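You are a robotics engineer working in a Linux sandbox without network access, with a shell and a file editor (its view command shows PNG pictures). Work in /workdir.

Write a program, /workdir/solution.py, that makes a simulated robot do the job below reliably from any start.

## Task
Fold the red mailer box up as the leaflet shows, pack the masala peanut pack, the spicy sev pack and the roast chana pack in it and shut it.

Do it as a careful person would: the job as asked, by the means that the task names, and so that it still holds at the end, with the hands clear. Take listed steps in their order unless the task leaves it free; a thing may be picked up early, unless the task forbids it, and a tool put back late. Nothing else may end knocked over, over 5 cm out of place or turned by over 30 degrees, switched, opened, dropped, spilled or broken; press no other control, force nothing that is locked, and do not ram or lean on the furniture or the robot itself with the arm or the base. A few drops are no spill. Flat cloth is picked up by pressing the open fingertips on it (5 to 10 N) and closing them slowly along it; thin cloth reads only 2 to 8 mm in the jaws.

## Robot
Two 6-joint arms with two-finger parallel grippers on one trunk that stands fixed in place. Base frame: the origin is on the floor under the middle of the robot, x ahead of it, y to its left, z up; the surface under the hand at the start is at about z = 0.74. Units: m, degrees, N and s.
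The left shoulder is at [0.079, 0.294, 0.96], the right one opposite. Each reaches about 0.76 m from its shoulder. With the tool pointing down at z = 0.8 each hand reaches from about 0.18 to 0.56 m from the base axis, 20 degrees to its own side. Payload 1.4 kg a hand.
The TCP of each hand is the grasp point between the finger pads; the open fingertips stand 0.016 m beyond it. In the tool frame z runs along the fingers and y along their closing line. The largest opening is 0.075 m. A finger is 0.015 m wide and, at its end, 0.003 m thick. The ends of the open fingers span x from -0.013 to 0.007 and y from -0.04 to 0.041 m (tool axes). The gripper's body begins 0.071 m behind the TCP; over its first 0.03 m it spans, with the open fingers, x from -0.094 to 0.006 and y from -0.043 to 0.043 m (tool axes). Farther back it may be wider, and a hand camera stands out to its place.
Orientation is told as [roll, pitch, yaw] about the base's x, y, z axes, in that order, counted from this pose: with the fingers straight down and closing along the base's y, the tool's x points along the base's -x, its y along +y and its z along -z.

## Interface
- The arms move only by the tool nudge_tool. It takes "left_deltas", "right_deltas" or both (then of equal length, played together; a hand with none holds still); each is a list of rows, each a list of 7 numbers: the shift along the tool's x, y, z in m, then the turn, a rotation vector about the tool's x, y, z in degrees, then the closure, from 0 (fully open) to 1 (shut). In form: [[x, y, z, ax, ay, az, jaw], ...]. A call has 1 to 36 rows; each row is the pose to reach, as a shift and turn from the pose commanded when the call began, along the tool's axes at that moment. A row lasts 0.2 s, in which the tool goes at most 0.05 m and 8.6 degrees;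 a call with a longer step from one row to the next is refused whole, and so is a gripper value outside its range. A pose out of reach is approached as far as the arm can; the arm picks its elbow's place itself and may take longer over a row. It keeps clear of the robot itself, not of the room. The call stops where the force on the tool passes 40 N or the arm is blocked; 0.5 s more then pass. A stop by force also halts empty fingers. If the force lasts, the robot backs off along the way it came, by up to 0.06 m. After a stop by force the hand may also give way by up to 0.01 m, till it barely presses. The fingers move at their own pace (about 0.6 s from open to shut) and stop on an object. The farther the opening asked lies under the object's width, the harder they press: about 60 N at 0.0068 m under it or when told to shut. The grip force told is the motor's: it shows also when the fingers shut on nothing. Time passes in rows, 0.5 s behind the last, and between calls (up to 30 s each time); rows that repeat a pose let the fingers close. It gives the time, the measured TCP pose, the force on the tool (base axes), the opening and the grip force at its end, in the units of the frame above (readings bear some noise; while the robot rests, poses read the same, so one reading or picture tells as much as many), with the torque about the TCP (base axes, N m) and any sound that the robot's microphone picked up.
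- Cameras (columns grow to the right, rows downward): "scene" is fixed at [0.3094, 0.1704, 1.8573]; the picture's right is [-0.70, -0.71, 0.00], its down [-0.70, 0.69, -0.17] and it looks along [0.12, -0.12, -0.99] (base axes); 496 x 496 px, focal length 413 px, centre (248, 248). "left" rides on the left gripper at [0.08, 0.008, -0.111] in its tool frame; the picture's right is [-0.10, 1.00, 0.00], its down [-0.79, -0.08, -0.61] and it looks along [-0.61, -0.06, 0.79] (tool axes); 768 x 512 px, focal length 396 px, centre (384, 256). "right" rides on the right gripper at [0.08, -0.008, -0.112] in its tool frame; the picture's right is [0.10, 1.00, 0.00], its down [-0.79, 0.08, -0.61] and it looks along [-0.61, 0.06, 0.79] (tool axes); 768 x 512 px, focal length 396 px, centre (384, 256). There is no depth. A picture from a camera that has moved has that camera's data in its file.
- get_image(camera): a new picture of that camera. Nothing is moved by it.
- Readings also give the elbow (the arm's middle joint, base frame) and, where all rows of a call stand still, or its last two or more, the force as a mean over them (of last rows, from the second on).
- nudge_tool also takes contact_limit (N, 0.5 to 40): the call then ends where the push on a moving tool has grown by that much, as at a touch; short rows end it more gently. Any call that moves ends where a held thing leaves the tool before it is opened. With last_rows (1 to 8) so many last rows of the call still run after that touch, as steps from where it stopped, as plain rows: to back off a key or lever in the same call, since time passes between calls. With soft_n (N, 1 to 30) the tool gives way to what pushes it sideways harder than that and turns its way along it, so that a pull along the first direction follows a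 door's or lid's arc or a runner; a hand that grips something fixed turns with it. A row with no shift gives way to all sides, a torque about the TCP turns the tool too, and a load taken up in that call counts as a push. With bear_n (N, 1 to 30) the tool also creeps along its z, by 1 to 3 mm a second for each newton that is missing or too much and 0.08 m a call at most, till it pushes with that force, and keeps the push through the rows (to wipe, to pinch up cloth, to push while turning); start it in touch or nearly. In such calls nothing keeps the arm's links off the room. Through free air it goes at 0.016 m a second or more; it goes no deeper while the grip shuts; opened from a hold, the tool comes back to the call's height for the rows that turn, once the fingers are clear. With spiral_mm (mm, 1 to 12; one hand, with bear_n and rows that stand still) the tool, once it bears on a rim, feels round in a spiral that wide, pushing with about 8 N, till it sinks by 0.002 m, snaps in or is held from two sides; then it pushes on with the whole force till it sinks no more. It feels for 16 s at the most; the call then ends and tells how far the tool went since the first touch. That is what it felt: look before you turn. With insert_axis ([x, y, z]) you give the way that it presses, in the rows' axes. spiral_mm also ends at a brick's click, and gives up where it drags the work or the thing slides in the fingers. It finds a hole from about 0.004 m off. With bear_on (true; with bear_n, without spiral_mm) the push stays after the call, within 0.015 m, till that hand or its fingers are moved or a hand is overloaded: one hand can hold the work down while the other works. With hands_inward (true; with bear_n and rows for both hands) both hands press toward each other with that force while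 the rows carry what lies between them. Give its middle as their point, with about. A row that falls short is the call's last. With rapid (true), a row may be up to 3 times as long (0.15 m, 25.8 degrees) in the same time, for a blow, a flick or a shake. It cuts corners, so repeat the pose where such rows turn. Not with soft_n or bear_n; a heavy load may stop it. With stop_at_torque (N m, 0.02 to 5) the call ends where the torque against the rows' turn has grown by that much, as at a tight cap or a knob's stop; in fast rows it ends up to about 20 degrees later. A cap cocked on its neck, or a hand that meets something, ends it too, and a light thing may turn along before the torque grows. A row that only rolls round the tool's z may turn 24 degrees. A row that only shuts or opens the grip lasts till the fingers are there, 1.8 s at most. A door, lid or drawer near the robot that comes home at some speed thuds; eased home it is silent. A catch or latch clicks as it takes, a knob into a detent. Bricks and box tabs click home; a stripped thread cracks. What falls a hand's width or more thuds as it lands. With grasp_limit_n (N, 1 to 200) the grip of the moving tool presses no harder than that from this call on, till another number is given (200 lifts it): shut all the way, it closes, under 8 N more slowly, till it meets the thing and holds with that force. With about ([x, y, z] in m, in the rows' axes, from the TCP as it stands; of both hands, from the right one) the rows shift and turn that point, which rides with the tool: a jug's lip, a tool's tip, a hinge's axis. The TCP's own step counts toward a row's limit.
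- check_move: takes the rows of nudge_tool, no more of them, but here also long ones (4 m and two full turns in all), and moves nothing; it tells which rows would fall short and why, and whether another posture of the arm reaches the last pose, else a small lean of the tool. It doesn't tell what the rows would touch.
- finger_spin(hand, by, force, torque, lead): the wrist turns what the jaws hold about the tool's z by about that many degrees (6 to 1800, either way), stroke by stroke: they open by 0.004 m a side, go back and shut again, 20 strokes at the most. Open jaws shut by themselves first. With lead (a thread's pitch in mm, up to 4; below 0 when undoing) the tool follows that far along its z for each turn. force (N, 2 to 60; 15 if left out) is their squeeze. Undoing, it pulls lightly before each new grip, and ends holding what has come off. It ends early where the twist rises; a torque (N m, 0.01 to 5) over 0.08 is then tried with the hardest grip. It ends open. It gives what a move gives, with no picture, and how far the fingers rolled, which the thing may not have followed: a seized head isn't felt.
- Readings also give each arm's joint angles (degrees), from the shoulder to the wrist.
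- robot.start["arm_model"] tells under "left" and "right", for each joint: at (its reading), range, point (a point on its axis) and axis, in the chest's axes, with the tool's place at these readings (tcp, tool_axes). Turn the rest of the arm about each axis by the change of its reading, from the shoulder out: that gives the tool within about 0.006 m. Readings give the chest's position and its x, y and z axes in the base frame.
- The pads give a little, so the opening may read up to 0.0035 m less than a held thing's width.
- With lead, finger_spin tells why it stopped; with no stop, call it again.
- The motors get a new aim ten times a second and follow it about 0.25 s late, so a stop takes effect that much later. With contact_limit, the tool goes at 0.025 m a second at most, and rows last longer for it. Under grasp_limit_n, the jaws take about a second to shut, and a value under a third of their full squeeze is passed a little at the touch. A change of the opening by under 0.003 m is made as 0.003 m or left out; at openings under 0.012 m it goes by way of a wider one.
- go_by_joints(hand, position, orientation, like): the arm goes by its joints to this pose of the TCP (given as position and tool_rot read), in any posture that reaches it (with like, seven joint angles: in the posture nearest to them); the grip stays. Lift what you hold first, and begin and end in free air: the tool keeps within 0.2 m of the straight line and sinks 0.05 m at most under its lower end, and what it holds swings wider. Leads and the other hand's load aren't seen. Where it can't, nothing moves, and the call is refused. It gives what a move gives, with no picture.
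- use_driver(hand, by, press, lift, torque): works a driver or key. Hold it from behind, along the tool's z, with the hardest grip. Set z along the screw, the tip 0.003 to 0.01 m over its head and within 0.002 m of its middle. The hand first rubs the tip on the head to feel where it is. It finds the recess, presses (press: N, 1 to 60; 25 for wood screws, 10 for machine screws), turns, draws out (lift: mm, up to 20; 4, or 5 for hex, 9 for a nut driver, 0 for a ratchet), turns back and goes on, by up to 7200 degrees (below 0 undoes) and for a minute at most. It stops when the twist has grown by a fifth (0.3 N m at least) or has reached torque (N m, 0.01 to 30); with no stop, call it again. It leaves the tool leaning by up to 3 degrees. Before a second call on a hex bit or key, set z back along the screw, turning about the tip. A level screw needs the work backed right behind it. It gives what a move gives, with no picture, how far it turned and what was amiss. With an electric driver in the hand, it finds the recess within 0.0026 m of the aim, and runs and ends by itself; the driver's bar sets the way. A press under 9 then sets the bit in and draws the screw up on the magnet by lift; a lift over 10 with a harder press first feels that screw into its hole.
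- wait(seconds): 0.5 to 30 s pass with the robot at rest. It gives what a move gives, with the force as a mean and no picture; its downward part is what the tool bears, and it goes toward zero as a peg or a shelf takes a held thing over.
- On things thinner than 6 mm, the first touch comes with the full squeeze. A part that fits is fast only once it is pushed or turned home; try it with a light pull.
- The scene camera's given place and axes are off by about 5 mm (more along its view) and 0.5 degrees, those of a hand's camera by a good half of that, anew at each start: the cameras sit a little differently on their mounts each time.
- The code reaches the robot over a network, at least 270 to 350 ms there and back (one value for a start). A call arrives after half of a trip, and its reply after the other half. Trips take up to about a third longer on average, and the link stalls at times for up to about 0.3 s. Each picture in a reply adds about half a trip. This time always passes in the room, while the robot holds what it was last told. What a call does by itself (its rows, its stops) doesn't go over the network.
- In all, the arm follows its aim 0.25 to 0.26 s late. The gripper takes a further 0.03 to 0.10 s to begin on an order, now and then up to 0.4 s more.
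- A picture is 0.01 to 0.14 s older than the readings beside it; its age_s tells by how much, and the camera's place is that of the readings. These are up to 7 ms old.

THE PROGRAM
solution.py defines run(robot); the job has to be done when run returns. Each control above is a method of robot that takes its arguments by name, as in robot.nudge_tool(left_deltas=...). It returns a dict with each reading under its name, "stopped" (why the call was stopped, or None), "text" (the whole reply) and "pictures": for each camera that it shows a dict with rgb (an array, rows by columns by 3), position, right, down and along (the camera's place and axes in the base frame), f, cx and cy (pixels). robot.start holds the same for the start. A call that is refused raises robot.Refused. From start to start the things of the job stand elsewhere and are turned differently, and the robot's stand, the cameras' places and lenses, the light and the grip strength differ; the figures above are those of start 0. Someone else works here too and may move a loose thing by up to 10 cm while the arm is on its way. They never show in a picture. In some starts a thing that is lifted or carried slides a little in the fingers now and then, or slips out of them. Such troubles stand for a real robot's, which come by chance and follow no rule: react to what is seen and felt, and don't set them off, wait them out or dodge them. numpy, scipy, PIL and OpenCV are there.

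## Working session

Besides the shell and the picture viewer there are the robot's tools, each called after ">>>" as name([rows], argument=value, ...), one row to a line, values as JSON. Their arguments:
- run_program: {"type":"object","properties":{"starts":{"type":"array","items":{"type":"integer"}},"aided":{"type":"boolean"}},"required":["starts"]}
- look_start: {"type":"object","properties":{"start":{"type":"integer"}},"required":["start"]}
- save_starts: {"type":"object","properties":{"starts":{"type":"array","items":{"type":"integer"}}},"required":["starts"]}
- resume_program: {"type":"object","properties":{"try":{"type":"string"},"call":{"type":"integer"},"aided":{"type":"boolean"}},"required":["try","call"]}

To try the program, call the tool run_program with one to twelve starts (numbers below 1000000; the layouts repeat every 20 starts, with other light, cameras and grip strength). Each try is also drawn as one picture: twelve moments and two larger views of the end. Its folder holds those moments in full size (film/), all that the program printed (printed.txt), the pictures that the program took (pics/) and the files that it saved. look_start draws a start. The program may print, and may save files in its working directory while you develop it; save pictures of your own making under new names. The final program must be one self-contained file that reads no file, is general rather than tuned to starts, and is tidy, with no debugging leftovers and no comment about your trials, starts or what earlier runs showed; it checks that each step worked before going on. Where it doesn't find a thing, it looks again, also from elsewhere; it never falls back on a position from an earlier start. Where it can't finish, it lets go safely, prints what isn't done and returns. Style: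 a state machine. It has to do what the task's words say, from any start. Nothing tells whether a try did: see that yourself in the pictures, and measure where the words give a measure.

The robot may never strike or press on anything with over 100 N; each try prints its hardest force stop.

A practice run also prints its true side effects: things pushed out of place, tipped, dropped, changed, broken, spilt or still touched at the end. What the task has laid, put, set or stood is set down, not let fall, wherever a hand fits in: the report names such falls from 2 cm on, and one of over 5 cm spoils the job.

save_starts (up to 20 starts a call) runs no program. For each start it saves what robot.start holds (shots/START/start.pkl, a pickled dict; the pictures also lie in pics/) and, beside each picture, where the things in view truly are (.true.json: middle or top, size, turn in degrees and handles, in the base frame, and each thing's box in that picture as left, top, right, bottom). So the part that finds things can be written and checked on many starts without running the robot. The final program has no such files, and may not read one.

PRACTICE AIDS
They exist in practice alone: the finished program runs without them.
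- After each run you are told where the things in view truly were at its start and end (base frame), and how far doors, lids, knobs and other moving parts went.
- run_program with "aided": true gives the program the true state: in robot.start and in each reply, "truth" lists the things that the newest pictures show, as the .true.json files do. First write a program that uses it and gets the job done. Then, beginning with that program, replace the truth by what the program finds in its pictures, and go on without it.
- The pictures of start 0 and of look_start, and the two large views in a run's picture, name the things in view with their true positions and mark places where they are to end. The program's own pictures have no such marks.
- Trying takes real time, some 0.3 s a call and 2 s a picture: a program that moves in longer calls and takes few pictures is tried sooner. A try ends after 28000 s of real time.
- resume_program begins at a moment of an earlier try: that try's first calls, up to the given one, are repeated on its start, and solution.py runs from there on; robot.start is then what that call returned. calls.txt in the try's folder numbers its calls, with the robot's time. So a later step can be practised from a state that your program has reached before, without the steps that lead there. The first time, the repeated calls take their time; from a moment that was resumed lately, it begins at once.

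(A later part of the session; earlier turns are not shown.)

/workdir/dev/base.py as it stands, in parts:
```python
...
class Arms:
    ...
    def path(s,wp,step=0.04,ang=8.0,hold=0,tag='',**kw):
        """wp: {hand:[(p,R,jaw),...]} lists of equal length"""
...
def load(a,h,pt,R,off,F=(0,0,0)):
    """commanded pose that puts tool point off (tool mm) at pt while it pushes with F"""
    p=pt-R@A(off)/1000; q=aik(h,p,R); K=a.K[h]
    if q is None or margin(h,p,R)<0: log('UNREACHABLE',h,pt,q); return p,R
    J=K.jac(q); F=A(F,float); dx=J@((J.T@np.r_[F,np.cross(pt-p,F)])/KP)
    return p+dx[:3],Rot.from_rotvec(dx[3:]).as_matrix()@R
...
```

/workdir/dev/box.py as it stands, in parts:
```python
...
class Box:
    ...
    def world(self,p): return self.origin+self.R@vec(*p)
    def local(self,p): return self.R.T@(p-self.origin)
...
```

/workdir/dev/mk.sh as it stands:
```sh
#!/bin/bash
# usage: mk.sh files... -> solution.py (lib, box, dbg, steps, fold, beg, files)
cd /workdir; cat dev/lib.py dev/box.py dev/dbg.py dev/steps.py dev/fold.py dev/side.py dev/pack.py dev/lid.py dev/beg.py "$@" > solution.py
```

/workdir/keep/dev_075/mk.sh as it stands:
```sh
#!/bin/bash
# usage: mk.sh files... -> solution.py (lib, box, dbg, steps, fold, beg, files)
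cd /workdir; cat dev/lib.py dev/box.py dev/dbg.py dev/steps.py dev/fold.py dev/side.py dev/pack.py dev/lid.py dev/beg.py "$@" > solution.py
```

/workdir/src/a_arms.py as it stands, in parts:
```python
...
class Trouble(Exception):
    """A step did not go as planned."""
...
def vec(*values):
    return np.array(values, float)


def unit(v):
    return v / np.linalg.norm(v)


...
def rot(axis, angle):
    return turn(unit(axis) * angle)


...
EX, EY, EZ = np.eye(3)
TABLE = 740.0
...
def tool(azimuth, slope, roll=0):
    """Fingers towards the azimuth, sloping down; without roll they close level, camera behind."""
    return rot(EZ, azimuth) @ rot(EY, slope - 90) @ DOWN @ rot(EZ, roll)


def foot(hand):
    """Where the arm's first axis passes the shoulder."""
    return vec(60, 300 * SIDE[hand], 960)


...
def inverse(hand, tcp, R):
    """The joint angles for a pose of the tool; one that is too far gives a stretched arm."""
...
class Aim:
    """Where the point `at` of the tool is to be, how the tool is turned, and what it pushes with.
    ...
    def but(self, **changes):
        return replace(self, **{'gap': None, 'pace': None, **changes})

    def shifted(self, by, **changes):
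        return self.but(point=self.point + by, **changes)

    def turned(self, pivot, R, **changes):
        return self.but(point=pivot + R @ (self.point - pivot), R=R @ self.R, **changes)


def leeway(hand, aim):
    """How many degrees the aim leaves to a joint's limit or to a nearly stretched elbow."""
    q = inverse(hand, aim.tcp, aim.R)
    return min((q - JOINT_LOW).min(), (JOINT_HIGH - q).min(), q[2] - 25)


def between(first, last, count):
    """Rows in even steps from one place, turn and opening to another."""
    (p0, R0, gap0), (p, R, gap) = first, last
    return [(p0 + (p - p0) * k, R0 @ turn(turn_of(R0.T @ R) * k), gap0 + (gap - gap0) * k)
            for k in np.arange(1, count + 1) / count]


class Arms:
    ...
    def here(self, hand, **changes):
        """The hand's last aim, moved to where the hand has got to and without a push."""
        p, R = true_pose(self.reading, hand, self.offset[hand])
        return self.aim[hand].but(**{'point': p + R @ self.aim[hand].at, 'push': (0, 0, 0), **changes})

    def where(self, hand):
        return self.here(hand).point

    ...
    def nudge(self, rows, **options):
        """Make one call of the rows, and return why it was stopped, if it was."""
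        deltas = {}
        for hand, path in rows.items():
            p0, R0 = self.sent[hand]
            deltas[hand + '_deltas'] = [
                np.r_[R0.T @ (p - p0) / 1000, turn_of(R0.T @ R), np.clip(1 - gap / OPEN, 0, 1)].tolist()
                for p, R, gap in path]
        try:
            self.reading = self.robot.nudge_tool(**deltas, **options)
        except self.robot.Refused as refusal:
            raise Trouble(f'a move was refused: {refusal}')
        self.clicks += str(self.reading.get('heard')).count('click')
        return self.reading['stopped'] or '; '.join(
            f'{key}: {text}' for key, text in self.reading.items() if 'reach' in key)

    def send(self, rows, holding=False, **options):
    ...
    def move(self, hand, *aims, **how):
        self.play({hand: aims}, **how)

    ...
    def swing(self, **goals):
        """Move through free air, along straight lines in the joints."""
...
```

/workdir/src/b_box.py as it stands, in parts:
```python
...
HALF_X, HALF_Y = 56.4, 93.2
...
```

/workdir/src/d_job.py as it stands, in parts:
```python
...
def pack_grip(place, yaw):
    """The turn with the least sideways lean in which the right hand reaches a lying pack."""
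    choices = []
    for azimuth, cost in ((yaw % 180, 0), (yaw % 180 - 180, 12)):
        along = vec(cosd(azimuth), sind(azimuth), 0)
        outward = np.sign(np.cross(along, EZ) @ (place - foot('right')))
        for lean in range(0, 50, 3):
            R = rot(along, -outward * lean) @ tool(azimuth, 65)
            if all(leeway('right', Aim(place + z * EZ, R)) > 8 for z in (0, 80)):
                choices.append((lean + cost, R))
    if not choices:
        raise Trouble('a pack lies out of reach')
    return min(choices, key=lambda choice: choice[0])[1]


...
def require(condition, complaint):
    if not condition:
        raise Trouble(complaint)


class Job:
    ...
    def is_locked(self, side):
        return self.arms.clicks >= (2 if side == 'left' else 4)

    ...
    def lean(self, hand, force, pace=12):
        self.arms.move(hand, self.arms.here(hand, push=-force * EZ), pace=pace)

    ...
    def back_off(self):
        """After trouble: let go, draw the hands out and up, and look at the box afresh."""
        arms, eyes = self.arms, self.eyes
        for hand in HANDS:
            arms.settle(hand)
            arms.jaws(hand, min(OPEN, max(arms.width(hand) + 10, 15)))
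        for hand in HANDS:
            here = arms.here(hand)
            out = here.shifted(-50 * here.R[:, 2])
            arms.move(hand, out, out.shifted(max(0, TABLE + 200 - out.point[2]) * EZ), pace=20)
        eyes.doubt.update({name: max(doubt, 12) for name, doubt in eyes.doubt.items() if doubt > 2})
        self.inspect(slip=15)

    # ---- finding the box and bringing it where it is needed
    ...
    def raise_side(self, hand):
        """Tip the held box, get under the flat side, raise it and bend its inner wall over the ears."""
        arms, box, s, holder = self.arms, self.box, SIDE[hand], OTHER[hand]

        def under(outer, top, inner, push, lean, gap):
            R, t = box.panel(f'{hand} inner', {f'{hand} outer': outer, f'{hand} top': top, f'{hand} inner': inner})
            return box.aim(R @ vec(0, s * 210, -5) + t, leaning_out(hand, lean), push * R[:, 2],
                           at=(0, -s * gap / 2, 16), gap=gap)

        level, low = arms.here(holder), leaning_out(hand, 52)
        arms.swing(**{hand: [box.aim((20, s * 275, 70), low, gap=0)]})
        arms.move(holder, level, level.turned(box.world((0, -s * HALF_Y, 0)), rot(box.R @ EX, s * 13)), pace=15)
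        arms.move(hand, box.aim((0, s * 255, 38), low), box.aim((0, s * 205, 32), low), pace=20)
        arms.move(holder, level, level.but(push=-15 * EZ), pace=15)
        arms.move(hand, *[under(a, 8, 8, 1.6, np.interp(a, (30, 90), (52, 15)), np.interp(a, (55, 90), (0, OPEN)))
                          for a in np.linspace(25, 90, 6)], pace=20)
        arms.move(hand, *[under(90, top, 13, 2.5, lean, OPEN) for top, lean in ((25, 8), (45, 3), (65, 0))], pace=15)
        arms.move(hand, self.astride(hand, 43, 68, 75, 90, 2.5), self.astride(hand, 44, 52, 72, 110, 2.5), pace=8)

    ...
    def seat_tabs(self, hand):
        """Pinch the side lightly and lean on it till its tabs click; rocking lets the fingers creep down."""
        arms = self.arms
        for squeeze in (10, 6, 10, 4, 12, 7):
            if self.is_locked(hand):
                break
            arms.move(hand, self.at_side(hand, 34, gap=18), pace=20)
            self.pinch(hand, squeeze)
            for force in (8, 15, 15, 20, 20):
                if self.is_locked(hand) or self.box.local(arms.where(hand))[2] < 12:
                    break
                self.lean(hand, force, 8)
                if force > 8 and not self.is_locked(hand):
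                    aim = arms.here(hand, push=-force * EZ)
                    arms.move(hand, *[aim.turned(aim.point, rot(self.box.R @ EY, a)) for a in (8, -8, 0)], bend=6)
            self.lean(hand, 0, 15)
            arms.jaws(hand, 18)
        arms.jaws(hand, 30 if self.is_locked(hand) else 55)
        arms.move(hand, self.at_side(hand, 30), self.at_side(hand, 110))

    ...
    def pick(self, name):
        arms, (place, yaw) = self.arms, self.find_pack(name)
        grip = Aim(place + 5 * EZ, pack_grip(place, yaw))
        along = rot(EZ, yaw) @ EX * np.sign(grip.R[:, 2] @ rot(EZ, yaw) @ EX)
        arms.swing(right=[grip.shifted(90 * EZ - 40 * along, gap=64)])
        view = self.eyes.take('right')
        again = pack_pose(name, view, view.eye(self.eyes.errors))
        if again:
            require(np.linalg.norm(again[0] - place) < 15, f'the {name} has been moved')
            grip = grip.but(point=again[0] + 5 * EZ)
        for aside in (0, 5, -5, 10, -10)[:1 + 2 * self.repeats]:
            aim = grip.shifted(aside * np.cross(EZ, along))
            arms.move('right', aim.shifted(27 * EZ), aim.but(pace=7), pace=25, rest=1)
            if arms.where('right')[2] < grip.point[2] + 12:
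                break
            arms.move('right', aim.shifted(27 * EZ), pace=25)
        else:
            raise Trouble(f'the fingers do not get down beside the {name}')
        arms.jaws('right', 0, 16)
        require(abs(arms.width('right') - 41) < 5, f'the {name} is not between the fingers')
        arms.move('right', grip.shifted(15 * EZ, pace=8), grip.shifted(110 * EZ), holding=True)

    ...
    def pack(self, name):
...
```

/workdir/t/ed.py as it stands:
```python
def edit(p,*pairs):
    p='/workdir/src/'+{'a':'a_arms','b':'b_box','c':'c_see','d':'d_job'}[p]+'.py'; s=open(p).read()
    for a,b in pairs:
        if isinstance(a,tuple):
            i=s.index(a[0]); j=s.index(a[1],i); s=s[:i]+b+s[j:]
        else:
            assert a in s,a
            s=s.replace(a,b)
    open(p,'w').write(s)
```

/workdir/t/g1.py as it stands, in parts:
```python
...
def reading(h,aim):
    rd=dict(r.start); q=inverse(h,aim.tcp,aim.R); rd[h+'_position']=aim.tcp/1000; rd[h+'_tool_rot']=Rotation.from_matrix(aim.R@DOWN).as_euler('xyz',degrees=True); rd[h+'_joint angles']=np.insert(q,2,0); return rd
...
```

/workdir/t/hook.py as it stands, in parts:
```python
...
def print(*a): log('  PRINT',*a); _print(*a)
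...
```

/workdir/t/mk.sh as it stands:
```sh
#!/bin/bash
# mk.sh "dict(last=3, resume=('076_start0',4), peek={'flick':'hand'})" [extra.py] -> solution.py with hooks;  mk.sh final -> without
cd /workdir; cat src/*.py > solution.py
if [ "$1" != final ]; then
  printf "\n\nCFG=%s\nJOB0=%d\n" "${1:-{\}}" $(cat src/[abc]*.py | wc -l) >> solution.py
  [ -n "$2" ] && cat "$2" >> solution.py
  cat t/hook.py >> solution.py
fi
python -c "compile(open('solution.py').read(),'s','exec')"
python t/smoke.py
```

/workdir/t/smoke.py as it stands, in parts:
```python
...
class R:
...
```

```bash
cd /workdir && awk '/== 1 /{c++} c==1' runs/116_start60/log.txt | head -42 | tail -34 | cut -c1-170; echo; awk '/== 1 /{c++} c>=1' runs/116_start62/log.txt | grep -n "" | sed -n 26,75p | cut -c1-170
```

```text
s #27 press:143/shove:216 r at[ -31 -103   51] e[-2 -2  3] w0
L #29 confirm:133/press:145 sl 0.99 [425 196 -11] d[1.3 0.4 0.6] 
m #30 press:146/shove:216 l at[ 31 102   3] e[1 1 4] w0
m #30 press:146/shove:216 r at[ -30 -100    9] e[-1  0 11] w0
m #31 press:149/shove:216 l at[ 31 101   3] e[ 0 -1 -1] w0
m #31 press:149/shove:216 r at[ -30 -101    9] e[0 0 0] w0
m #32 press:149/shove:216 l at[ 30 101   2] e[ 0  0 -1] w0
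m #32 press:149/shove:216 r at[ -30 -102    7] e[ 0 -1 -2] w0
m #33 shove:217/place_blank:232 l at[-108   65    2] e[-9 -3  0] w0
m #33 shove:217/place_blank:232 r at[ 28 -99   8] e[-2 -4 -2] w0
m #34 lift:153/shove:220 l at[-110   65   45] e[-3 -1 -2] w0
m #34 lift:153/shove:220 r at[ 27 -99  47] e[-1  0 -6] w0
L #36 shove:222/place_blank:232 sl 0.98 [389 197  26] d[ 1.3 -0.   0.2] 
s #37 press:143/shove:216 l at[84 63 49] e[0 1 1] w0
s #37 press:143/shove:216 r at[-84 -62  43] e[ 0  0 -5] w0
L #39 confirm:133/press:145 sl 0.99 [389 197  26] d[0.8 0.2 0.2] 
m #40 press:146/shove:216 l at[85 61  2] e[ 0 -1  4] w0
m #40 press:146/shove:216 r at[-85 -63   9] e[-1  0 11] w0
m #41 press:149/shove:216 l at[84 61  2] e[-1  0  0] w0
m #41 press:149/shove:216 r at[-86 -63   9] e[-1  0  0] w0
m #42 press:149/shove:216 l at[84 61  1] e[ 0  0 -1] w0
m #42 press:149/shove:216 r at[-87 -63   8] e[-1  0 -2] w0
  ! 43 shove:217/place_blank:232 {'stopped': 'stopped in row 10 (right hand): the force on the tool passed its limit at 40 N (the readings are from after the stop); the c
m #43 shove:217/place_blank:232 l at[24 91  3] e[44 71  1] w0
m #43 shove:217/place_blank:232 r at[ -27 -108    9] e[-10  81   0] w0
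  PRINT Trouble while trying to prop the lid up: stopped in row 10 (right hand): the force on the tool passed its limit at 40 N (the readings are from after the stop); th
== 99 back off #43 t81 real133
j #45 back_off:173 l (15,) w15.0
j #47 back_off:173 r (15,) w15.0
m #48 back_off:177 l at[ 20  93 196] e[ 0 -1 -4] w15
m #49 back_off:177 r at[ -43 -114  202] e[ 0 -1  2] w15
s #50 park:125/inspect:128 l at[109 218 205] e[1 1 0] w75
s #50 park:125/inspect:128 r at[-233 -344  207] e[2 0 2] w75
L #53 inspect:130/back_off:179 slr 0.95 [378 192  51] d[1.  0.4 0.3] 

26:L #46 confirm:133/press:145 sl 0.97 [400 127  66] d[-0.1 -1.1  0.6] 
27:m #47 press:146/shove:216 l at[104  14   3] e[ 0 -1  5] w0
28:m #47 press:146/shove:216 r at[-103  -14    7] e[0 1 8] w0
29:m #48 press:149/shove:216 l at[104  14   3] e[0 0 0] w0
30:m #48 press:149/shove:216 r at[-104  -13    7] e[0 1 0] w0
31:m #49 press:149/shove:216 l at[103  15   2] e[-1  0 -1] w0
32:m #49 press:149/shove:216 r at[-104  -14    6] e[-1  0 -1] w0
33:m #50 shove:217/place_blank:232 l at[64 41  3] e[ -7 -12   0] w0
34:m #50 shove:217/place_blank:232 r at[-93 -73   5] e[-5  8 -1] w0
35:m #51 lift:153/shove:220 l at[64 43 45] e[ 0  1 -3] w0
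36:m #51 lift:153/shove:220 r at[-93 -72  47] e[-1  1 -3] w0
37:L #53 shove:222/place_blank:232 sl 0.96 [407 114  87] d[-0.3 -0.5  0.5] 
38:s #54 park:125/inspect:128 l at[324  38 201] e[ 0  1 -4] w75
39:s #54 park:125/inspect:128 r at[-332   54  206] e[ 1 -3  1] w75
40:L #57 inspect:130/bring_box:281 slr 0.99 [407 114  87] d[ 0.1 -0.1  0.6] 
41:s #58 press:143/prop_lid:363 r at[-31  18  49] e[-1 -2  2] w0
42:L #60 confirm:133/press:145 sr 0.97 [407 114  87] d[ 0.2 -0.2  0.6] 
43:m #61 press:146/prop_lid:363 r at[-29  19   6] e[ 1 -1  7] w0
44:m #62 press:149/prop_lid:363 r at[-32  21   3] e[-3  2 -3] w0
45:m #63 press:149/prop_lid:363 r at[-36  24  -1] e[-4  3 -4] w0
46:s #64 feel_table:327/flick:338 l at[304  20  47] e[1 0 2] w75
47:m #65 feel_table:328/flick:338 l at[303  21   1] e[0 1 5] w75
48:m #66 flick:339/prop_lid:366 l at[286  20   1] e[-3  0  0] w75
49:m #67 flick:349/prop_lid:366 l at[258  21 102] e[ 3  1 -3] w75
50:  ! 68 flick:351/prop_lid:366 {'stopped': 'stopped in row 4 (right hand): the force on the tool passed its limit at 40 N (the readings are from after the stop); the co
51:m #68 flick:351/prop_lid:366 l at[263  23  99] e[-67   3  27] w75
52:  PRINT Trouble while trying to prop the lid up: stopped in row 4 (right hand): the force on the tool passed its limit at 40 N (the readings are from after the stop); 
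53:== 99 back off #68 t133 real219
54:j #70 back_off:173 l (75.0,) w74.9
55:j #72 back_off:173 r (15,) w14.9
56:m #73 back_off:177 l at[288  44 196] e[-1  1 -4] w75
57:m #74 back_off:177 r at[-47  31 196] e[-1  1 -4] w15
58:s #75 park:125/inspect:128 l at[324  37 205] e[0 0 0] w75
59:s #75 park:125/inspect:128 r at[-332   56  205] e[ 1 -2  0] w75
60:L #78 inspect:130/back_off:179 slr 0.98 [410 116  87] d[1.  0.2 1. ] lid4 tuck1
61:== 1 prop the lid up #78 t146 real242
62:s #79 press:143/prop_lid:363 r at[-31  21  50] e[-1  1  2] w0
63:L #81 confirm:133/press:145 sr 0.97 [410 116  87] d[1.  0.1 1. ] 
64:m #82 press:146/prop_lid:363 r at[-30  19   6] e[-1 -1  7] w0
65:m #83 press:149/prop_lid:363 r at[-34  19   3] e[-3  1 -3] w0
66:m #84 press:149/prop_lid:363 r at[-39  22  -2] e[-5  3 -4] w0
67:s #85 feel_table:327/prop_lid:368 l at[309  21  47] e[0 1 2] w75
68:m #86 feel_table:328/prop_lid:368 l at[310  20   3] e[1 0 7] w75
69:m #87 prop_lid:370 l at[267  20   5] e[ 7  0 -3] w75
70:m #88 raise_lid:357/prop_lid:373 l at[142  18 182] e[ 1 -2  0] w75
71:m #89 prop_lid:374 l at[284  21 153] e[ 0  1 -3] w75
72:m #90 lift:153/prop_lid:376 r at[-38  24  41] e[ 0  2 -2] w0
73:s #91 park:125/inspect:128 l at[323  36 202] e[ 0 -1 -3] w75
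74:s #91 park:125/inspect:128 r at[-334   60  204] e[ 1 -2 -1] w75
75:L #94 inspect:130 slr 0.97 [410 117  87] d[0.4 0.1 0.9] back18 lid8
```

```bash
cd /workdir && python - <<'E'
import pickle,numpy as np,glob,collections
np.set_printoptions(precision=0,suppress=True,linewidth=200)
T=collections.defaultdict(list)
for f in sorted(glob.glob('runs/11[16]*/data.pkl')):
    d=pickle.load(open(f,'rb'))
    for l in d['lags']:
        F=np.linalg.norm(l['F']); P=np.linalg.norm(l['push'])
        T[(l['hand'][0],'/'.join(x.split(':')[0] for x in l['tag'].split('/')),round(P))].append((F,l['q'][2],f[14:16]))
for k,v in sorted(T.items(),key=lambda kv:-max(x[0] for x in kv[1]))[:16]:
    F=np.array([x[0] for x in v]); print(k,len(v),'F med %.0f max %.0f'%(np.median(F),F.max()),'q3',np.percentile([x[1] for x in v],[0,50]),[x[2] for x in v if x[0]>F.max()-2][:4])
E
sed -n '/== 1 /,/== 2 /p' runs/116_start62/log.txt | grep -A3 -B6 "! 95\|! 9[0-9] \|! 10[0-9] " | cut -c1-150 | head -20; grep -n "  ! " runs/116_start62/log.txt | cut -c1-120
```

```text
('l', 'overfold/fold_back', 29) 14 F med 26 max 30 q3 [134. 138.] ['40', '56']
('l', 'overfold/fold_back', 26) 20 F med 23 max 28 q3 [134. 137.] ['40', '52', '54', '61']
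('r', 'fold_back', 22) 20 F med 24 max 26 q3 [ 98. 103.] ['40', '42', '50', '51']
('l', 'overfold/fold_back', 32) 2 F med 24 max 25 q3 [138. 138.] ['54', '56']
('l', 'overfold/fold_back', 23) 20 F med 21 max 24 q3 [134. 138.] ['54', '60', '61', '62']
('r', 'overfold/fold_front', 22) 9 F med 22 max 24 q3 [101. 104.] ['40', '59']
('r', 'press/prop_lid', 23) 19 F med 22 max 24 q3 [ 97. 102.] ['40', '49', '52', '44']
('l', 'press/scoop_front', 24) 18 F med 22 max 23 q3 [123. 127.] ['41', '42', '49', '50']
('l', 'press/fold_front', 24) 1 F med 23 max 23 q3 [128. 128.] ['63']
('r', 'press/fold_back', 22) 20 F med 21 max 23 q3 [59. 62.] ['40', '41', '42', '43']
('r', 'overfold/fold_front', 19) 18 F med 17 max 21 q3 [102. 106.] ['42', '50', '51', '59']
('l', 'lean/seat_tabs', 20) 13 F med 18 max 20 q3 [134. 136.] ['60', '61', '61', '62']
('r', 'lean/seat_tabs', 20) 15 F med 19 max 20 q3 [70. 72.] ['40', '41', '42', '42']
('r', 'seat_tabs/close_side', 20) 3 F med 18 max 19 q3 [72. 72.] ['48', '54', '54']
('r', 'fold_back', 15) 20 F med 15 max 18 q3 [105. 110.] ['54', '56', '59']
('l', 'roll_side/close_side', 15) 8 F med 15 max 18 q3 [135. 136.] ['52']
35:  ! 33 shove:217/place_blank:232 {'stopped': 'stopped in row 16 (left hand): the force on the tool passed its limit a
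74:  ! 68 flick:351/prop_lid:366 {'stopped': 'stopped in row 4 (right hand): the force on the tool passed its limit at 4
213:  ! 216 seat_tabs:561/close_side:584 {'heard': 'click, click'}
270:  ! 277 seat_tabs:561/close_side:584 {'heard': 'click, click'}
```

```bash
cd /workdir && grep -h -o "out of reach[^}]*" runs/*/log.txt runs/*/printed.txt 2>/dev/null | sed 's/[0-9.]\+/N/g' | sort | uniq -c | sort -rn | head -8 | cut -c1-260; cat t/smoke.py | head -30
python - <<'E'
import sys,pickle,glob,json,re
import numpy as np
src=''.join(open(f'/workdir/src/{n}.py').read() for n in('a_arms','b_box','c_see','d_job')); exec(src)
np.set_printoptions(precision=0,suppress=True,linewidth=200)
P=[(544,-157,-64),(527,-160,-60),(514,-180,-83),(506,-140,-72),(506,-198,-112),(499,-184,-71),(342,-178,-101),(368,-134,-118),(392,-229,-66),(560,-150,-60),(560,-230,-110),(590,-150,-75)]
for x,y,yaw in P:
    place=vec(x,y,757)
    try: R=pack_grip(place,yaw)
    except Trouble: print(x,y,'unreach'); continue
    along=rot(EZ,yaw)@EX*np.sign(R[:,2]@rot(EZ,yaw)@EX)
    print(x,y,yaw,'z',R[:,2].round(2),*[inverse('right',Aim(place+d,R).tcp,R) for d in(5*EZ,95*EZ-40*along)],sep='  ')
E
```

```text
     20 out of reach, approached as far as the arm can': "row N (row N: the arm would meet the robot's body; short by N m and N degrees)"
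     16 out of reach, approached as far as the arm can: row N (row N: the arm would meet the robot's body; short by N m and N degrees)
     13 out of reach, approached as far as the arm can': 'row N (row N: joint N at its end (N is at the shoulder); short by N m and N degrees)'
      4 out of reach, approached as far as the arm can: row N (row N: the arm would meet the other arm; short by N m and N degrees)
      3 out of reach, approached as far as the arm can: row N (row N: the arm can't take that pose from this posture; short by N m and N degrees)
      3 out of reach, approached as far as the arm can': 'row N (row N: the arm would meet the other arm; short by N m and N degrees)'
      2 out of reach, approached as far as the arm can: row N (row N: joint N at its end (N is at the shoulder); short by N m and N degrees)
      2 out of reach, approached as far as the arm can': "row N (row N: the arm can't take that pose from this posture; short by N m and N degrees)"
"""run solution.py against a robot that never moves, for a few calls"""
import runpy,pickle,os,sys
os.makedirs('/tmp/smoke',exist_ok=True); os.chdir('/tmp/smoke')
class Done(BaseException): pass
class R:
    class Refused(Exception): pass
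    start=pickle.load(open('/workdir/shots/0/start.pkl','rb')); n=0
    def __getattr__(s,k):
        def call(**a):
            s.n+=1
            if s.n>3: raise Done
            return dict(s.start,stopped=None)
        return call
try: runpy.run_path('/workdir/solution.py')['run'](R())
except Done: print('smoke ok')
544  -157  -64  z  [-0.  0. -1.]  [  12.   61.   58.   61.   64. -106.]  [   7.   65.   31.   87.   64. -111.]
527  -160  -60  z  [-0.  0. -1.]  [  12.   61.   58.   66.   65. -110.]  [   8.   67.   26.   94.   66. -114.]
514  -180  -83  z  [-0.  0. -1.]  [ 10.  53.  73.  52.  65. -86.]  [  5.  48.  62.  71.  65. -92.]
506  -140  -72  z  [-0.  0. -1.]  [ 15.  56.  68.  57.  65. -93.]  [ 10.  53.  53.  77.  65. -98.]
506  -198  -112  z  [ 0.  0. -1.]  [  9.  44.  91.  31.  69. -57.]  [  4.  33.  88.  47.  68. -62.]
499  -184  -71  z  [-0.  0. -1.]  [  10.   53.   74.   57.   65. -100.]  [   5.   50.   58.   78.   66. -105.]
342  -178  -101  z  [ 0.  0. -1.]  [ 17.  19. 134.  14.  68. -59.]  [ 10.   3. 128.  40.  67. -67.]
368  -134  -118  z  [ 0.  0. -1.]  [ 25.  23. 128.   8.  75. -35.]  [ 20.   5. 127.  29.  74. -39.]
392  -229  -66  z  [-0.  0. -1.]  [   6.   33.  110.   45.   66. -110.]  [   0.   27.   97.   67.   67. -116.]
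560  -150  -60  z  [ 0. -0. -1.]  [ 21.  66.  48.  61. 115.  80.]  [ 25.  64.  33.  81. 115.  85.]
560  -230  -110  z  [ 0.  0. -1.]  [  4.  56.  69.  45.  67. -64.]  [ -0.  47.  65.  60.  67. -68.]
590  -150  -75  z  [ 0.  0. -1.]  [ 12.  63.  55.  51.  64. -94.]  [  7.  63.  35.  74.  64. -98.]
```

```bash
cd /workdir && python - <<'E'
import sys; sys.path.insert(0,'t')
from ed import edit
edit('a',("""        return self.reading['stopped'] or '; '.join(
            f'{key}: {text}' for key, text in self.reading.items() if 'reach' in key)
""","""        misses = re.findall(r'short by ([\\d.]+) m and ([\\d.]+) degrees', self.reading['text'])
        if misses:
            self.unsure |= set(rows)
        too_far = any(float(way) > 0.02 or float(angle) > 8 for way, angle in misses)
        return self.reading['stopped'] or 'a pose is out of reach' * too_far
"""),
("""def between(first, last, count):""",'''def drawn_in(hand, aim):
    """The aim, moved towards the shoulder if the arm would have to stretch for it."""
    inward = unit((foot(hand) - aim.point) * (1, 1, 0))
    aims = [aim.shifted(way * inward) for way in range(0, 200, 10)]
    return next((aim for aim in aims if inverse(hand, aim.tcp, aim.R)[2] > 42), aim)


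def between(first, last, count):'''))
edit('d',('''    """The turn with the least sideways lean in which the right hand reaches a lying pack."""
''','''    """The aims over a lying pack and at it, with the least sideways lean in which the right hand reaches them."""
'''),
("""            R = rot(along, -outward * lean) @ tool(azimuth, 65)
            if all(leeway('right', Aim(place + z * EZ, R)) > 8 for z in (0, 80)):
                choices.append((lean + cost, R))
    if not choices:
        raise Trouble('a pack lies out of reach')
    return min(choices, key=lambda choice: choice[0])[1]
""","""            grip = Aim(place + 5 * EZ, rot(along, -outward * lean) @ tool(azimuth, 65))
            over = grip.shifted(90 * EZ - 40 * along).turned(place, rot(along, -outward * 8), gap=64)
            if leeway('right', grip) > 8 and leeway('right', over) > 3:
                choices.append((lean + cost, over, grip))
    require(choices, 'a pack lies out of reach')
    return min(choices, key=lambda choice: choice[0])[1:]
"""),
("""        grip = Aim(place + 5 * EZ, pack_grip(place, yaw))
        along = rot(EZ, yaw) @ EX * np.sign(grip.R[:, 2] @ rot(EZ, yaw) @ EX)
        arms.swing(right=[grip.shifted(90 * EZ - 40 * along, gap=64)])
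""","""        over, grip = pack_grip(place, yaw)
        arms.swing(right=[over])
"""),
("aim = grip.shifted(aside * np.cross(EZ, along))","aim = grip.shifted(aside * rot(EZ, yaw) @ EY)"),
("grip.shifted(110 * EZ), holding=True)","drawn_in('right', grip.shifted(110 * EZ)), holding=True)"),
("""            out = here.shifted(-50 * here.R[:, 2])
            arms.move(hand, out, out.shifted(max(0, TABLE + 200 - out.point[2]) * EZ), pace=20)
""","""            out = here.shifted(-50 * here.R[:, 2])
            up = out.shifted(max(0, TABLE + 200 - out.point[2]) * EZ)
            if here.point[2] < TABLE + 190:
                arms.move(hand, drawn_in(hand, out), drawn_in(hand, up), pace=20)
"""),
("""            for force in (8, 15, 15, 20, 20):
                if self.is_locked(hand) or self.box.local(arms.where(hand))[2] < 12:
                    break
                self.lean(hand, force, 8)
                if force > 8 and not self.is_locked(hand):
                    aim = arms.here(hand, push=-force * EZ)
                    arms.move(hand, *[aim.turned(aim.point, rot(self.box.R @ EY, a)) for a in (8, -8, 0)], bend=6)
""","""            for force, rock in ((8, 0), (15, 0), (15, 8), (15, 8), (20, 0), (20, 8), (20, 8)):
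                if self.is_locked(hand) or arms.where(hand)[2] < TABLE + 14:
                    break
                self.lean(hand, force, 8)
                aim = arms.aim[hand]
                if rock and not self.is_locked(hand):
                    arms.move(hand, *[aim.turned(aim.point, rot(self.box.R @ EY, a)) for a in (rock, -rock, 0)], bend=6)
"""))
E
sed -n '/def seat_tabs/,/def close_side/p' src/d_job.py; python - <<'E'
import numpy as np
src=''.join(open(f'/workdir/src/{n}.py').read() for n in('a_arms','b_box','c_see','d_job')); exec(src)
np.set_printoptions(precision=0,suppress=True,linewidth=200)
P=[(544,-157,-64),(527,-160,-60),(514,-180,-83),(506,-140,-72),(506,-198,-112),(342,-178,-101),(368,-134,-118),(392,-229,-66),(460,-194,-63),(404,-216,-70),(560,-150,-60),(590,-150,-75),(300,-150,-110),(330,-260,-70)]
for x,y,yaw in P:
    place=vec(x,y,757)
    try: o,g=pack_grip(place,yaw)
    except Trouble: print(x,y,'unreach'); continue
    print(x,y,yaw,'z',(100*g.R[:,2]).round(),*[inverse('right',a.tcp,a.R) for a in(g,o,drawn_in('right',g.shifted(110*EZ)))],sep='  ')
E
```

```text
    def seat_tabs(self, hand):
        """Pinch the side lightly and lean on it till its tabs click; rocking lets the fingers creep down."""
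        arms = self.arms
        for squeeze in (10, 6, 10, 4, 12, 7):
            if self.is_locked(hand):
                break
            arms.move(hand, self.at_side(hand, 34, gap=18), pace=20)
            self.pinch(hand, squeeze)
            for force, rock in ((8, 0), (15, 0), (15, 8), (15, 8), (20, 0), (20, 8), (20, 8)):
                if self.is_locked(hand) or arms.where(hand)[2] < TABLE + 14:
                    break
                self.lean(hand, force, 8)
                aim = arms.aim[hand]
                if rock and not self.is_locked(hand):
                    arms.move(hand, *[aim.turned(aim.point, rot(self.box.R @ EY, a)) for a in (rock, -rock, 0)], bend=6)
            self.lean(hand, 0, 15)
            arms.jaws(hand, 18)
        arms.jaws(hand, 30 if self.is_locked(hand) else 55)
        arms.move(hand, self.at_side(hand, 30), self.at_side(hand, 110))

    def close_side(self, hand):
544  -157  -64  z  [-19.  38. -91.]  [  12.   71.   39.   76.   66. -105.]  [   7.   55.   50.   76.   64. -111.]  [  12.   56.   43.   88.   66. -105.]
527  -160  -60  z  [ 21. -37. -91.]  [ 21.  56.  68.  52. 115.  80.]  [ 25.  37.  81.  51. 114.  85.]  [ 21.  50.  54.  72. 115.  80.]
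514  -180  -83  z  [ -5.  42. -91.]  [ 10.  53.  73.  52.  65. -86.]  [  5.  36.  84.  53.  65. -92.]  [ 10.  47.  60.  72.  65. -86.]
506  -140  -72  z  [-13.  40. -91.]  [ 15.  56.  68.  57.  65. -93.]  [ 10.  40.  77.  59.  64. -99.]  [ 15.  50.  53.  78.  65. -93.]
506  -198  -112  z  [ 16.  39. -91.]  [  9.  44.  91.  31.  69. -57.]  [  7.  24. 103.  34.  72. -60.]  [  9.  35.  79.  52.  69. -57.]
342  -178  -101  z  [  8.  41. -91.]  [ 17.  19. 134.  14.  68. -59.]  [ 13.  -6. 138.  30.  71. -64.]  [ 17.   4. 122.  42.  68. -59.]
368  -134  -118  z  [ 20.  37. -91.]  [ 25.  23. 128.   8.  75. -35.]  [ 26.  -1. 135.  22.  82. -36.]  [ 25.   9. 117.  34.  75. -35.]
392  -229  -66  z  [ 17. -39. -91.]  [ 18.  29. 118.  30. 115.  84.]  [ 25.   9. 122.  42. 115.  91.]  [ 18.  16. 107.  54. 115.  84.]
460  -194  -63  z  [ 19. -38. -91.]  [ 20.  41.  96.  39. 115.  82.]  [ 25.  23. 104.  45. 115.  88.]  [ 20.  31.  85.  60. 115.  82.]
404  -216  -70  z  [-14.  40. -91.]  [   8.   35.  108.   43.   66. -103.]  [  -0.   19.  109.   54.   64. -112.]  [   8.   24.   97.   65.   66. -103.]
560  -150  -60  z  [ 21. -37. -91.]  [ 21.  66.  48.  61. 115.  80.]  [ 25.  46.  67.  57. 114.  84.]  [ 21.  56.  43.  77. 115.  80.]
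590  -150  -75  z  [  3.  44. -90.]  [ 12.  68.  46.  59.  65. -94.]  [  7.  50.  61.  56.  63. -99.]  [ 12.  53.  49.  71.  65. -94.]
300  -150  -110  z  [ 14.  40. -91.]  [ 27.  13. 144.   4.  73. -40.]  [ 27. -17. 147.  26.  79. -42.]  [ 27.  -5. 131.  35.  73. -40.]
330  -260  -70  z  [ 14. -40. -91.]  [ 16.  18. 135.  25. 115.  86.]  [ 26.  -5. 136.  43. 116.  96.]  [ 16.   3. 123.  53. 115.  86.]
```

```bash
cd /workdir && python - <<'E'
import sys; sys.path.insert(0,'t')
from ed import edit
edit('d',("""            over = grip.shifted(90 * EZ - 40 * along).turned(place, rot(along, -outward * 8), gap=64)
            if leeway('right', grip) > 8 and leeway('right', over) > 3:
                choices.append((lean + cost, over, grip))
""","""            over = grip.shifted(90 * EZ - 40 * along).turned(place, rot(along, -outward * 8))
            if all(leeway('right', grip.shifted(z * EZ)) > 8 for z in (0, 75)):
                choices.append((lean + cost, drawn_in('right', over).but(gap=64), grip))
"""),
("""                aim = arms.aim[hand]
                if rock and not self.is_locked(hand):
                    arms.move(hand, *[aim.turned(aim.point, rot(self.box.R @ EY, a)) for a in (rock, -rock, 0)], bend=6)
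""","""                if rock and not self.is_locked(hand):
                    aim, axis = arms.aim[hand], self.box.R @ EY
                    arms.move(hand, *[aim.turned(aim.point, rot(axis, angle)) for angle in (rock, -rock, 0)], bend=6)
"""))
E
python - <<'E'
import numpy as np
src=''.join(open(f'/workdir/src/{n}.py').read() for n in('a_arms','b_box','c_see','d_job')); exec(src)
np.set_printoptions(precision=0,suppress=True,linewidth=200)
P=[(544,-157,-64),(527,-160,-60),(392,-229,-66),(460,-194,-63),(404,-216,-70),(560,-150,-60),(590,-150,-75),(330,-260,-70)]
for x,y,yaw in P:
    place=vec(x,y,757)
    try: o,g=pack_grip(place,yaw)
    except Trouble: print(x,y,'unreach'); continue
    print(x,y,yaw,'z',(100*g.R[:,2]).round(),*[inverse('right',a.tcp,a.R) for a in(g,o,drawn_in('right',g.shifted(110*EZ)))],sep='  ')
import pickle,glob
for f in sorted(glob.glob('runs/1[01]*/data.pkl')):
    for l in pickle.load(open(f,'rb'))['lags']:
        if l['tag'].startswith('pick') and l['q'][5]>0 and l['free']: print(f[5:16],l['q'],end='; ')
E
sed -n '/== 13/,/== 14/p' runs/116_start63/log.txt | cut -c1-150 | head -14
```

```text
544  -157  -64  z  [-10.  42. -90.]  [  12.   61.   58.   61.   64. -106.]  [   6.   47.   65.   64.   62. -112.]  [  12.   54.   47.   80.   64. -106.]
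527  -160  -60  z  [-17.  39. -91.]  [  12.   61.   58.   66.   65. -110.]  [   6.   48.   62.   70.   63. -117.]  [  12.   54.   47.   85.   65. -110.]
392  -229  -66  z  [-17.  39. -91.]  [   6.   33.  110.   45.   66. -110.]  [  -3.   19.  109.   57.   64. -120.]  [   6.   22.   99.   67.   66. -110.]
460  -194  -63  z  [-19.  38. -91.]  [  10.   47.   86.   55.   66. -109.]  [   3.   33.   88.   63.   64. -117.]  [  10.   38.   74.   75.   66. -109.]
404  -216  -70  z  [-14.  40. -91.]  [   8.   35.  108.   43.   66. -103.]  [  -0.   19.  109.   54.   64. -112.]  [   8.   24.   97.   65.   66. -103.]
560  -150  -60  z  [ 21. -37. -91.]  [ 21.  66.  48.  61. 115.  80.]  [ 25.  46.  67.  57. 114.  84.]  [ 21.  56.  43.  77. 115.  80.]
590  -150  -75  z  [  7.  46. -89.]  [ 12.  63.  55.  51.  64. -94.]  [  7.  46.  68.  49.  62. -99.]  [ 12.  56.  44.  69.  64. -94.]
330  -260  -70  z  [ 14. -40. -91.]  [ 16.  18. 135.  25. 115.  86.]  [ 26.  -5. 136.  43. 116.  96.]  [ 16.   3. 123.  53. 115.  86.]
103_start23 [ 17.  18. 112.  46. 113.  85.]; 103_start23 [ 19.  33.  91.  52. 113.  83.]; 103_start23 [ 20.  50.  61.  64. 112.  81.]; 111_start43 [ 17.  19. 112.  46. 112.  84.]; 111_start43 [ 19.  33.  91.  52. 113.  84.]; 111_start43 [ 20.  50.  61.  64. 112.  81.]; 116_start63 [ 24.  18. 112.  50. 113.  92.]; 116_start63 [ 24.  33.  90.  55. 112.  89.]; 116_start63 [ 24.  26. 101.  50. 113.  86.]; 116_start63 [ 25.  49.  62.  66. 113.  86.]; == 13 pack the spicy sev pack #410 t806 real1261
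s #411 park:125/pack:806 r at[-192 -224  206] e[-1  0  1] w75
s #413 find_pack:729/pick:737 r at[ -63 -251   22] e[-1  1  0] w75
s #415 pick:740/pack:807 r at[ -64 -220  101] e[ 0 -1  3] w64
m #417 pick:748/pack:807 r at[ -59 -263   26] e[ 2  1 18] w64
m #418 pick:751/pack:807 r at[ -64 -263   30] e[-3  1 -5] w64
  PRINT Trouble while trying to pack the spicy sev pack: the fingers do not get down beside the spicy sev pack
== 99 back off #418 t822 real1273
j #420 back_off:173 l (75.0,) w74.9
j #422 back_off:173 r (74.0,) w73.9
m #423 back_off:177 l at[133 366 250] e[-2 -2  0] w75
m #424 back_off:177 r at[ -66 -243  196] e[-1 -2 -4] w74
s #425 park:125/inspect:128 l at[137 346 202] e[ 0  0 -3] w75
s #425 park:125/inspect:128 r at[-190 -224  205] e[0 0 0] w74
```

```bash
cd /workdir; grep -h -A3 "raise_side:50[45]/" runs/116_start*/log.txt | grep "^m" | grep "raise_side:50[56]" | awk '{$1="";$2="";$3="";print}' | paste - - | sed 's/  */ /g' | sort | head -24; sed -n 156,186p runs/116_start61/log.txt | grep "^L\|hold_front" | cut -c1-170
```

```text
 l at[ 5 95 29] e[1 0 3] w9	 r at[ 0 -206 34] e[ 0 -1 2] w0
 l at[ 5 97 30] e[0 1 2] w9	 r at[ -1 -206 32] e[-1 -1 0] w0
 l at[ 6 95 27] e[2 2 2] w9	 r at[ -1 -206 31] e[-1 -1 -1] w0
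 l at[ 6 95 28] e[2 1 2] w9	 r at[ -1 -206 34] e[-1 -1 2] w0
 l at[ 7 96 29] e[2 1 3] w9	 r at[ 0 -205 32] e[0 0 0] w0
 l at[ 7 97 28] e[2 1 2] w9	 r at[ -1 -205 34] e[-1 0 2] w0
 l at[ 7 97 29] e[2 2 2] w9	 r at[ -1 -207 33] e[-1 -2 1] w0
 l at[ 9 93 30] e[2 0 2] w9	 r at[ 0 -205 33] e[0 0 1] w0
 l at[10 94 29] e[3 2 4] w9	 r at[ -1 -207 33] e[-1 -2 1] w0
 r at[-53 -64 47] e[3 2 8] w2	 l at[ 0 206 30] e[ 0 1 -2] w0
 r at[-54 -65 48] e[ 4 2 10] w2	 l at[ 0 206 31] e[ 0 1 -1] w0
 r at[-56 -63 47] e[4 2 9] w2	 l at[ -1 206 29] e[-1 1 -3] w0
 r at[-56 -64 46] e[4 2 7] w2	 l at[ -1 207 31] e[-1 2 -1] w0
 r at[-58 -63 45] e[4 3 7] w3	 l at[ -1 206 30] e[-1 1 -2] w0
 r at[-58 -64 48] e[4 3 9] w2	 l at[ 0 206 30] e[ 0 1 -2] w0
 r at[-59 -63 46] e[3 2 8] w2	 l at[ -1 206 30] e[-1 1 -2] w0
 r at[-60 -60 47] e[4 2 8] w2	 l at[ 0 205 30] e[ 0 0 -2] w0
 r at[-60 -63 44] e[5 2 7] w3	 l at[ -1 207 31] e[-1 2 -1] w0
 r at[-60 -63 48] e[4 2 8] w2	 l at[ -1 207 31] e[-1 2 -1] w0
 r at[-64 -63 38] e[ 2 1 -1] w3	 l at[ -1 207 29] e[-1 2 -3] w0
L #150 confirm:133/hover:138 sl 0.89 [403 115  89] d[ 4.7 -1.2 -1.2] Rfe-15
L #155 carry:241/carry_by_front:250 sr 0.98 [402 183  13] d[ 4.5 -2.7 -1.3] tilt1.0 front77
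L #161 inspect:130/bring_box:281 slr 0.94 [402 183  13] d[ 5.  -2.6 -1.3] 
s #162 hover:137/hold_front:448 r at[-74 -58 121] e[-1 -3  1] w52
L #164 confirm:133/hover:138 sr 0.92 [402 184  13] d[ 4.7 -1.5 -1.2] 
m #165 hold_front:449/close_side:571 r at[-61 -54  37] e[0 1 4] w52
j #166 pinch:159/hold_front:450 r (0, 30) w2.6
m #167 lean:156/hold_front:451 r at[-66 -56  32] e[-5 -1 -5] w3
L #174 fold_ear:479/close_side:576 sl 0.89 0.86 0.85 0.86 [404 184  14] d[ 4.5 -3.3 -1.2] front83 Lbe85(82)~10
L #181 fold_ear:479/close_side:577 sl 0.91 0.88 0.88 0.90 [404 184  14] d[ 4.7 -3.  -1.2] Lfe85~10 Lbe85(82)~10
```

```bash
cd /workdir && python - <<'E'
import sys; sys.path.insert(0,'t')
from ed import edit
edit('d',("""        arms.move(holder, level, level.turned(box.world((0, -s * HALF_Y, 0)), rot(box.R @ EX, s * 13)), pace=15)
        arms.move(hand, box.aim((0, s * 255, 38), low), box.aim((0, s * 205, 32), low), pace=20)
""","""        tipped = level.turned(box.world((0, -s * HALF_Y, 0)), rot(box.R @ EX, s * 13))
        arms.move(holder, level, tipped.shifted(3 * EZ), pace=15)
        arms.move(hand, box.aim((0, s * 255, 31), low), box.aim((0, s * 205, 28), low), pace=20)
"""))
E
t/mk.sh "dict()"
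```

```text
smoke ok
```

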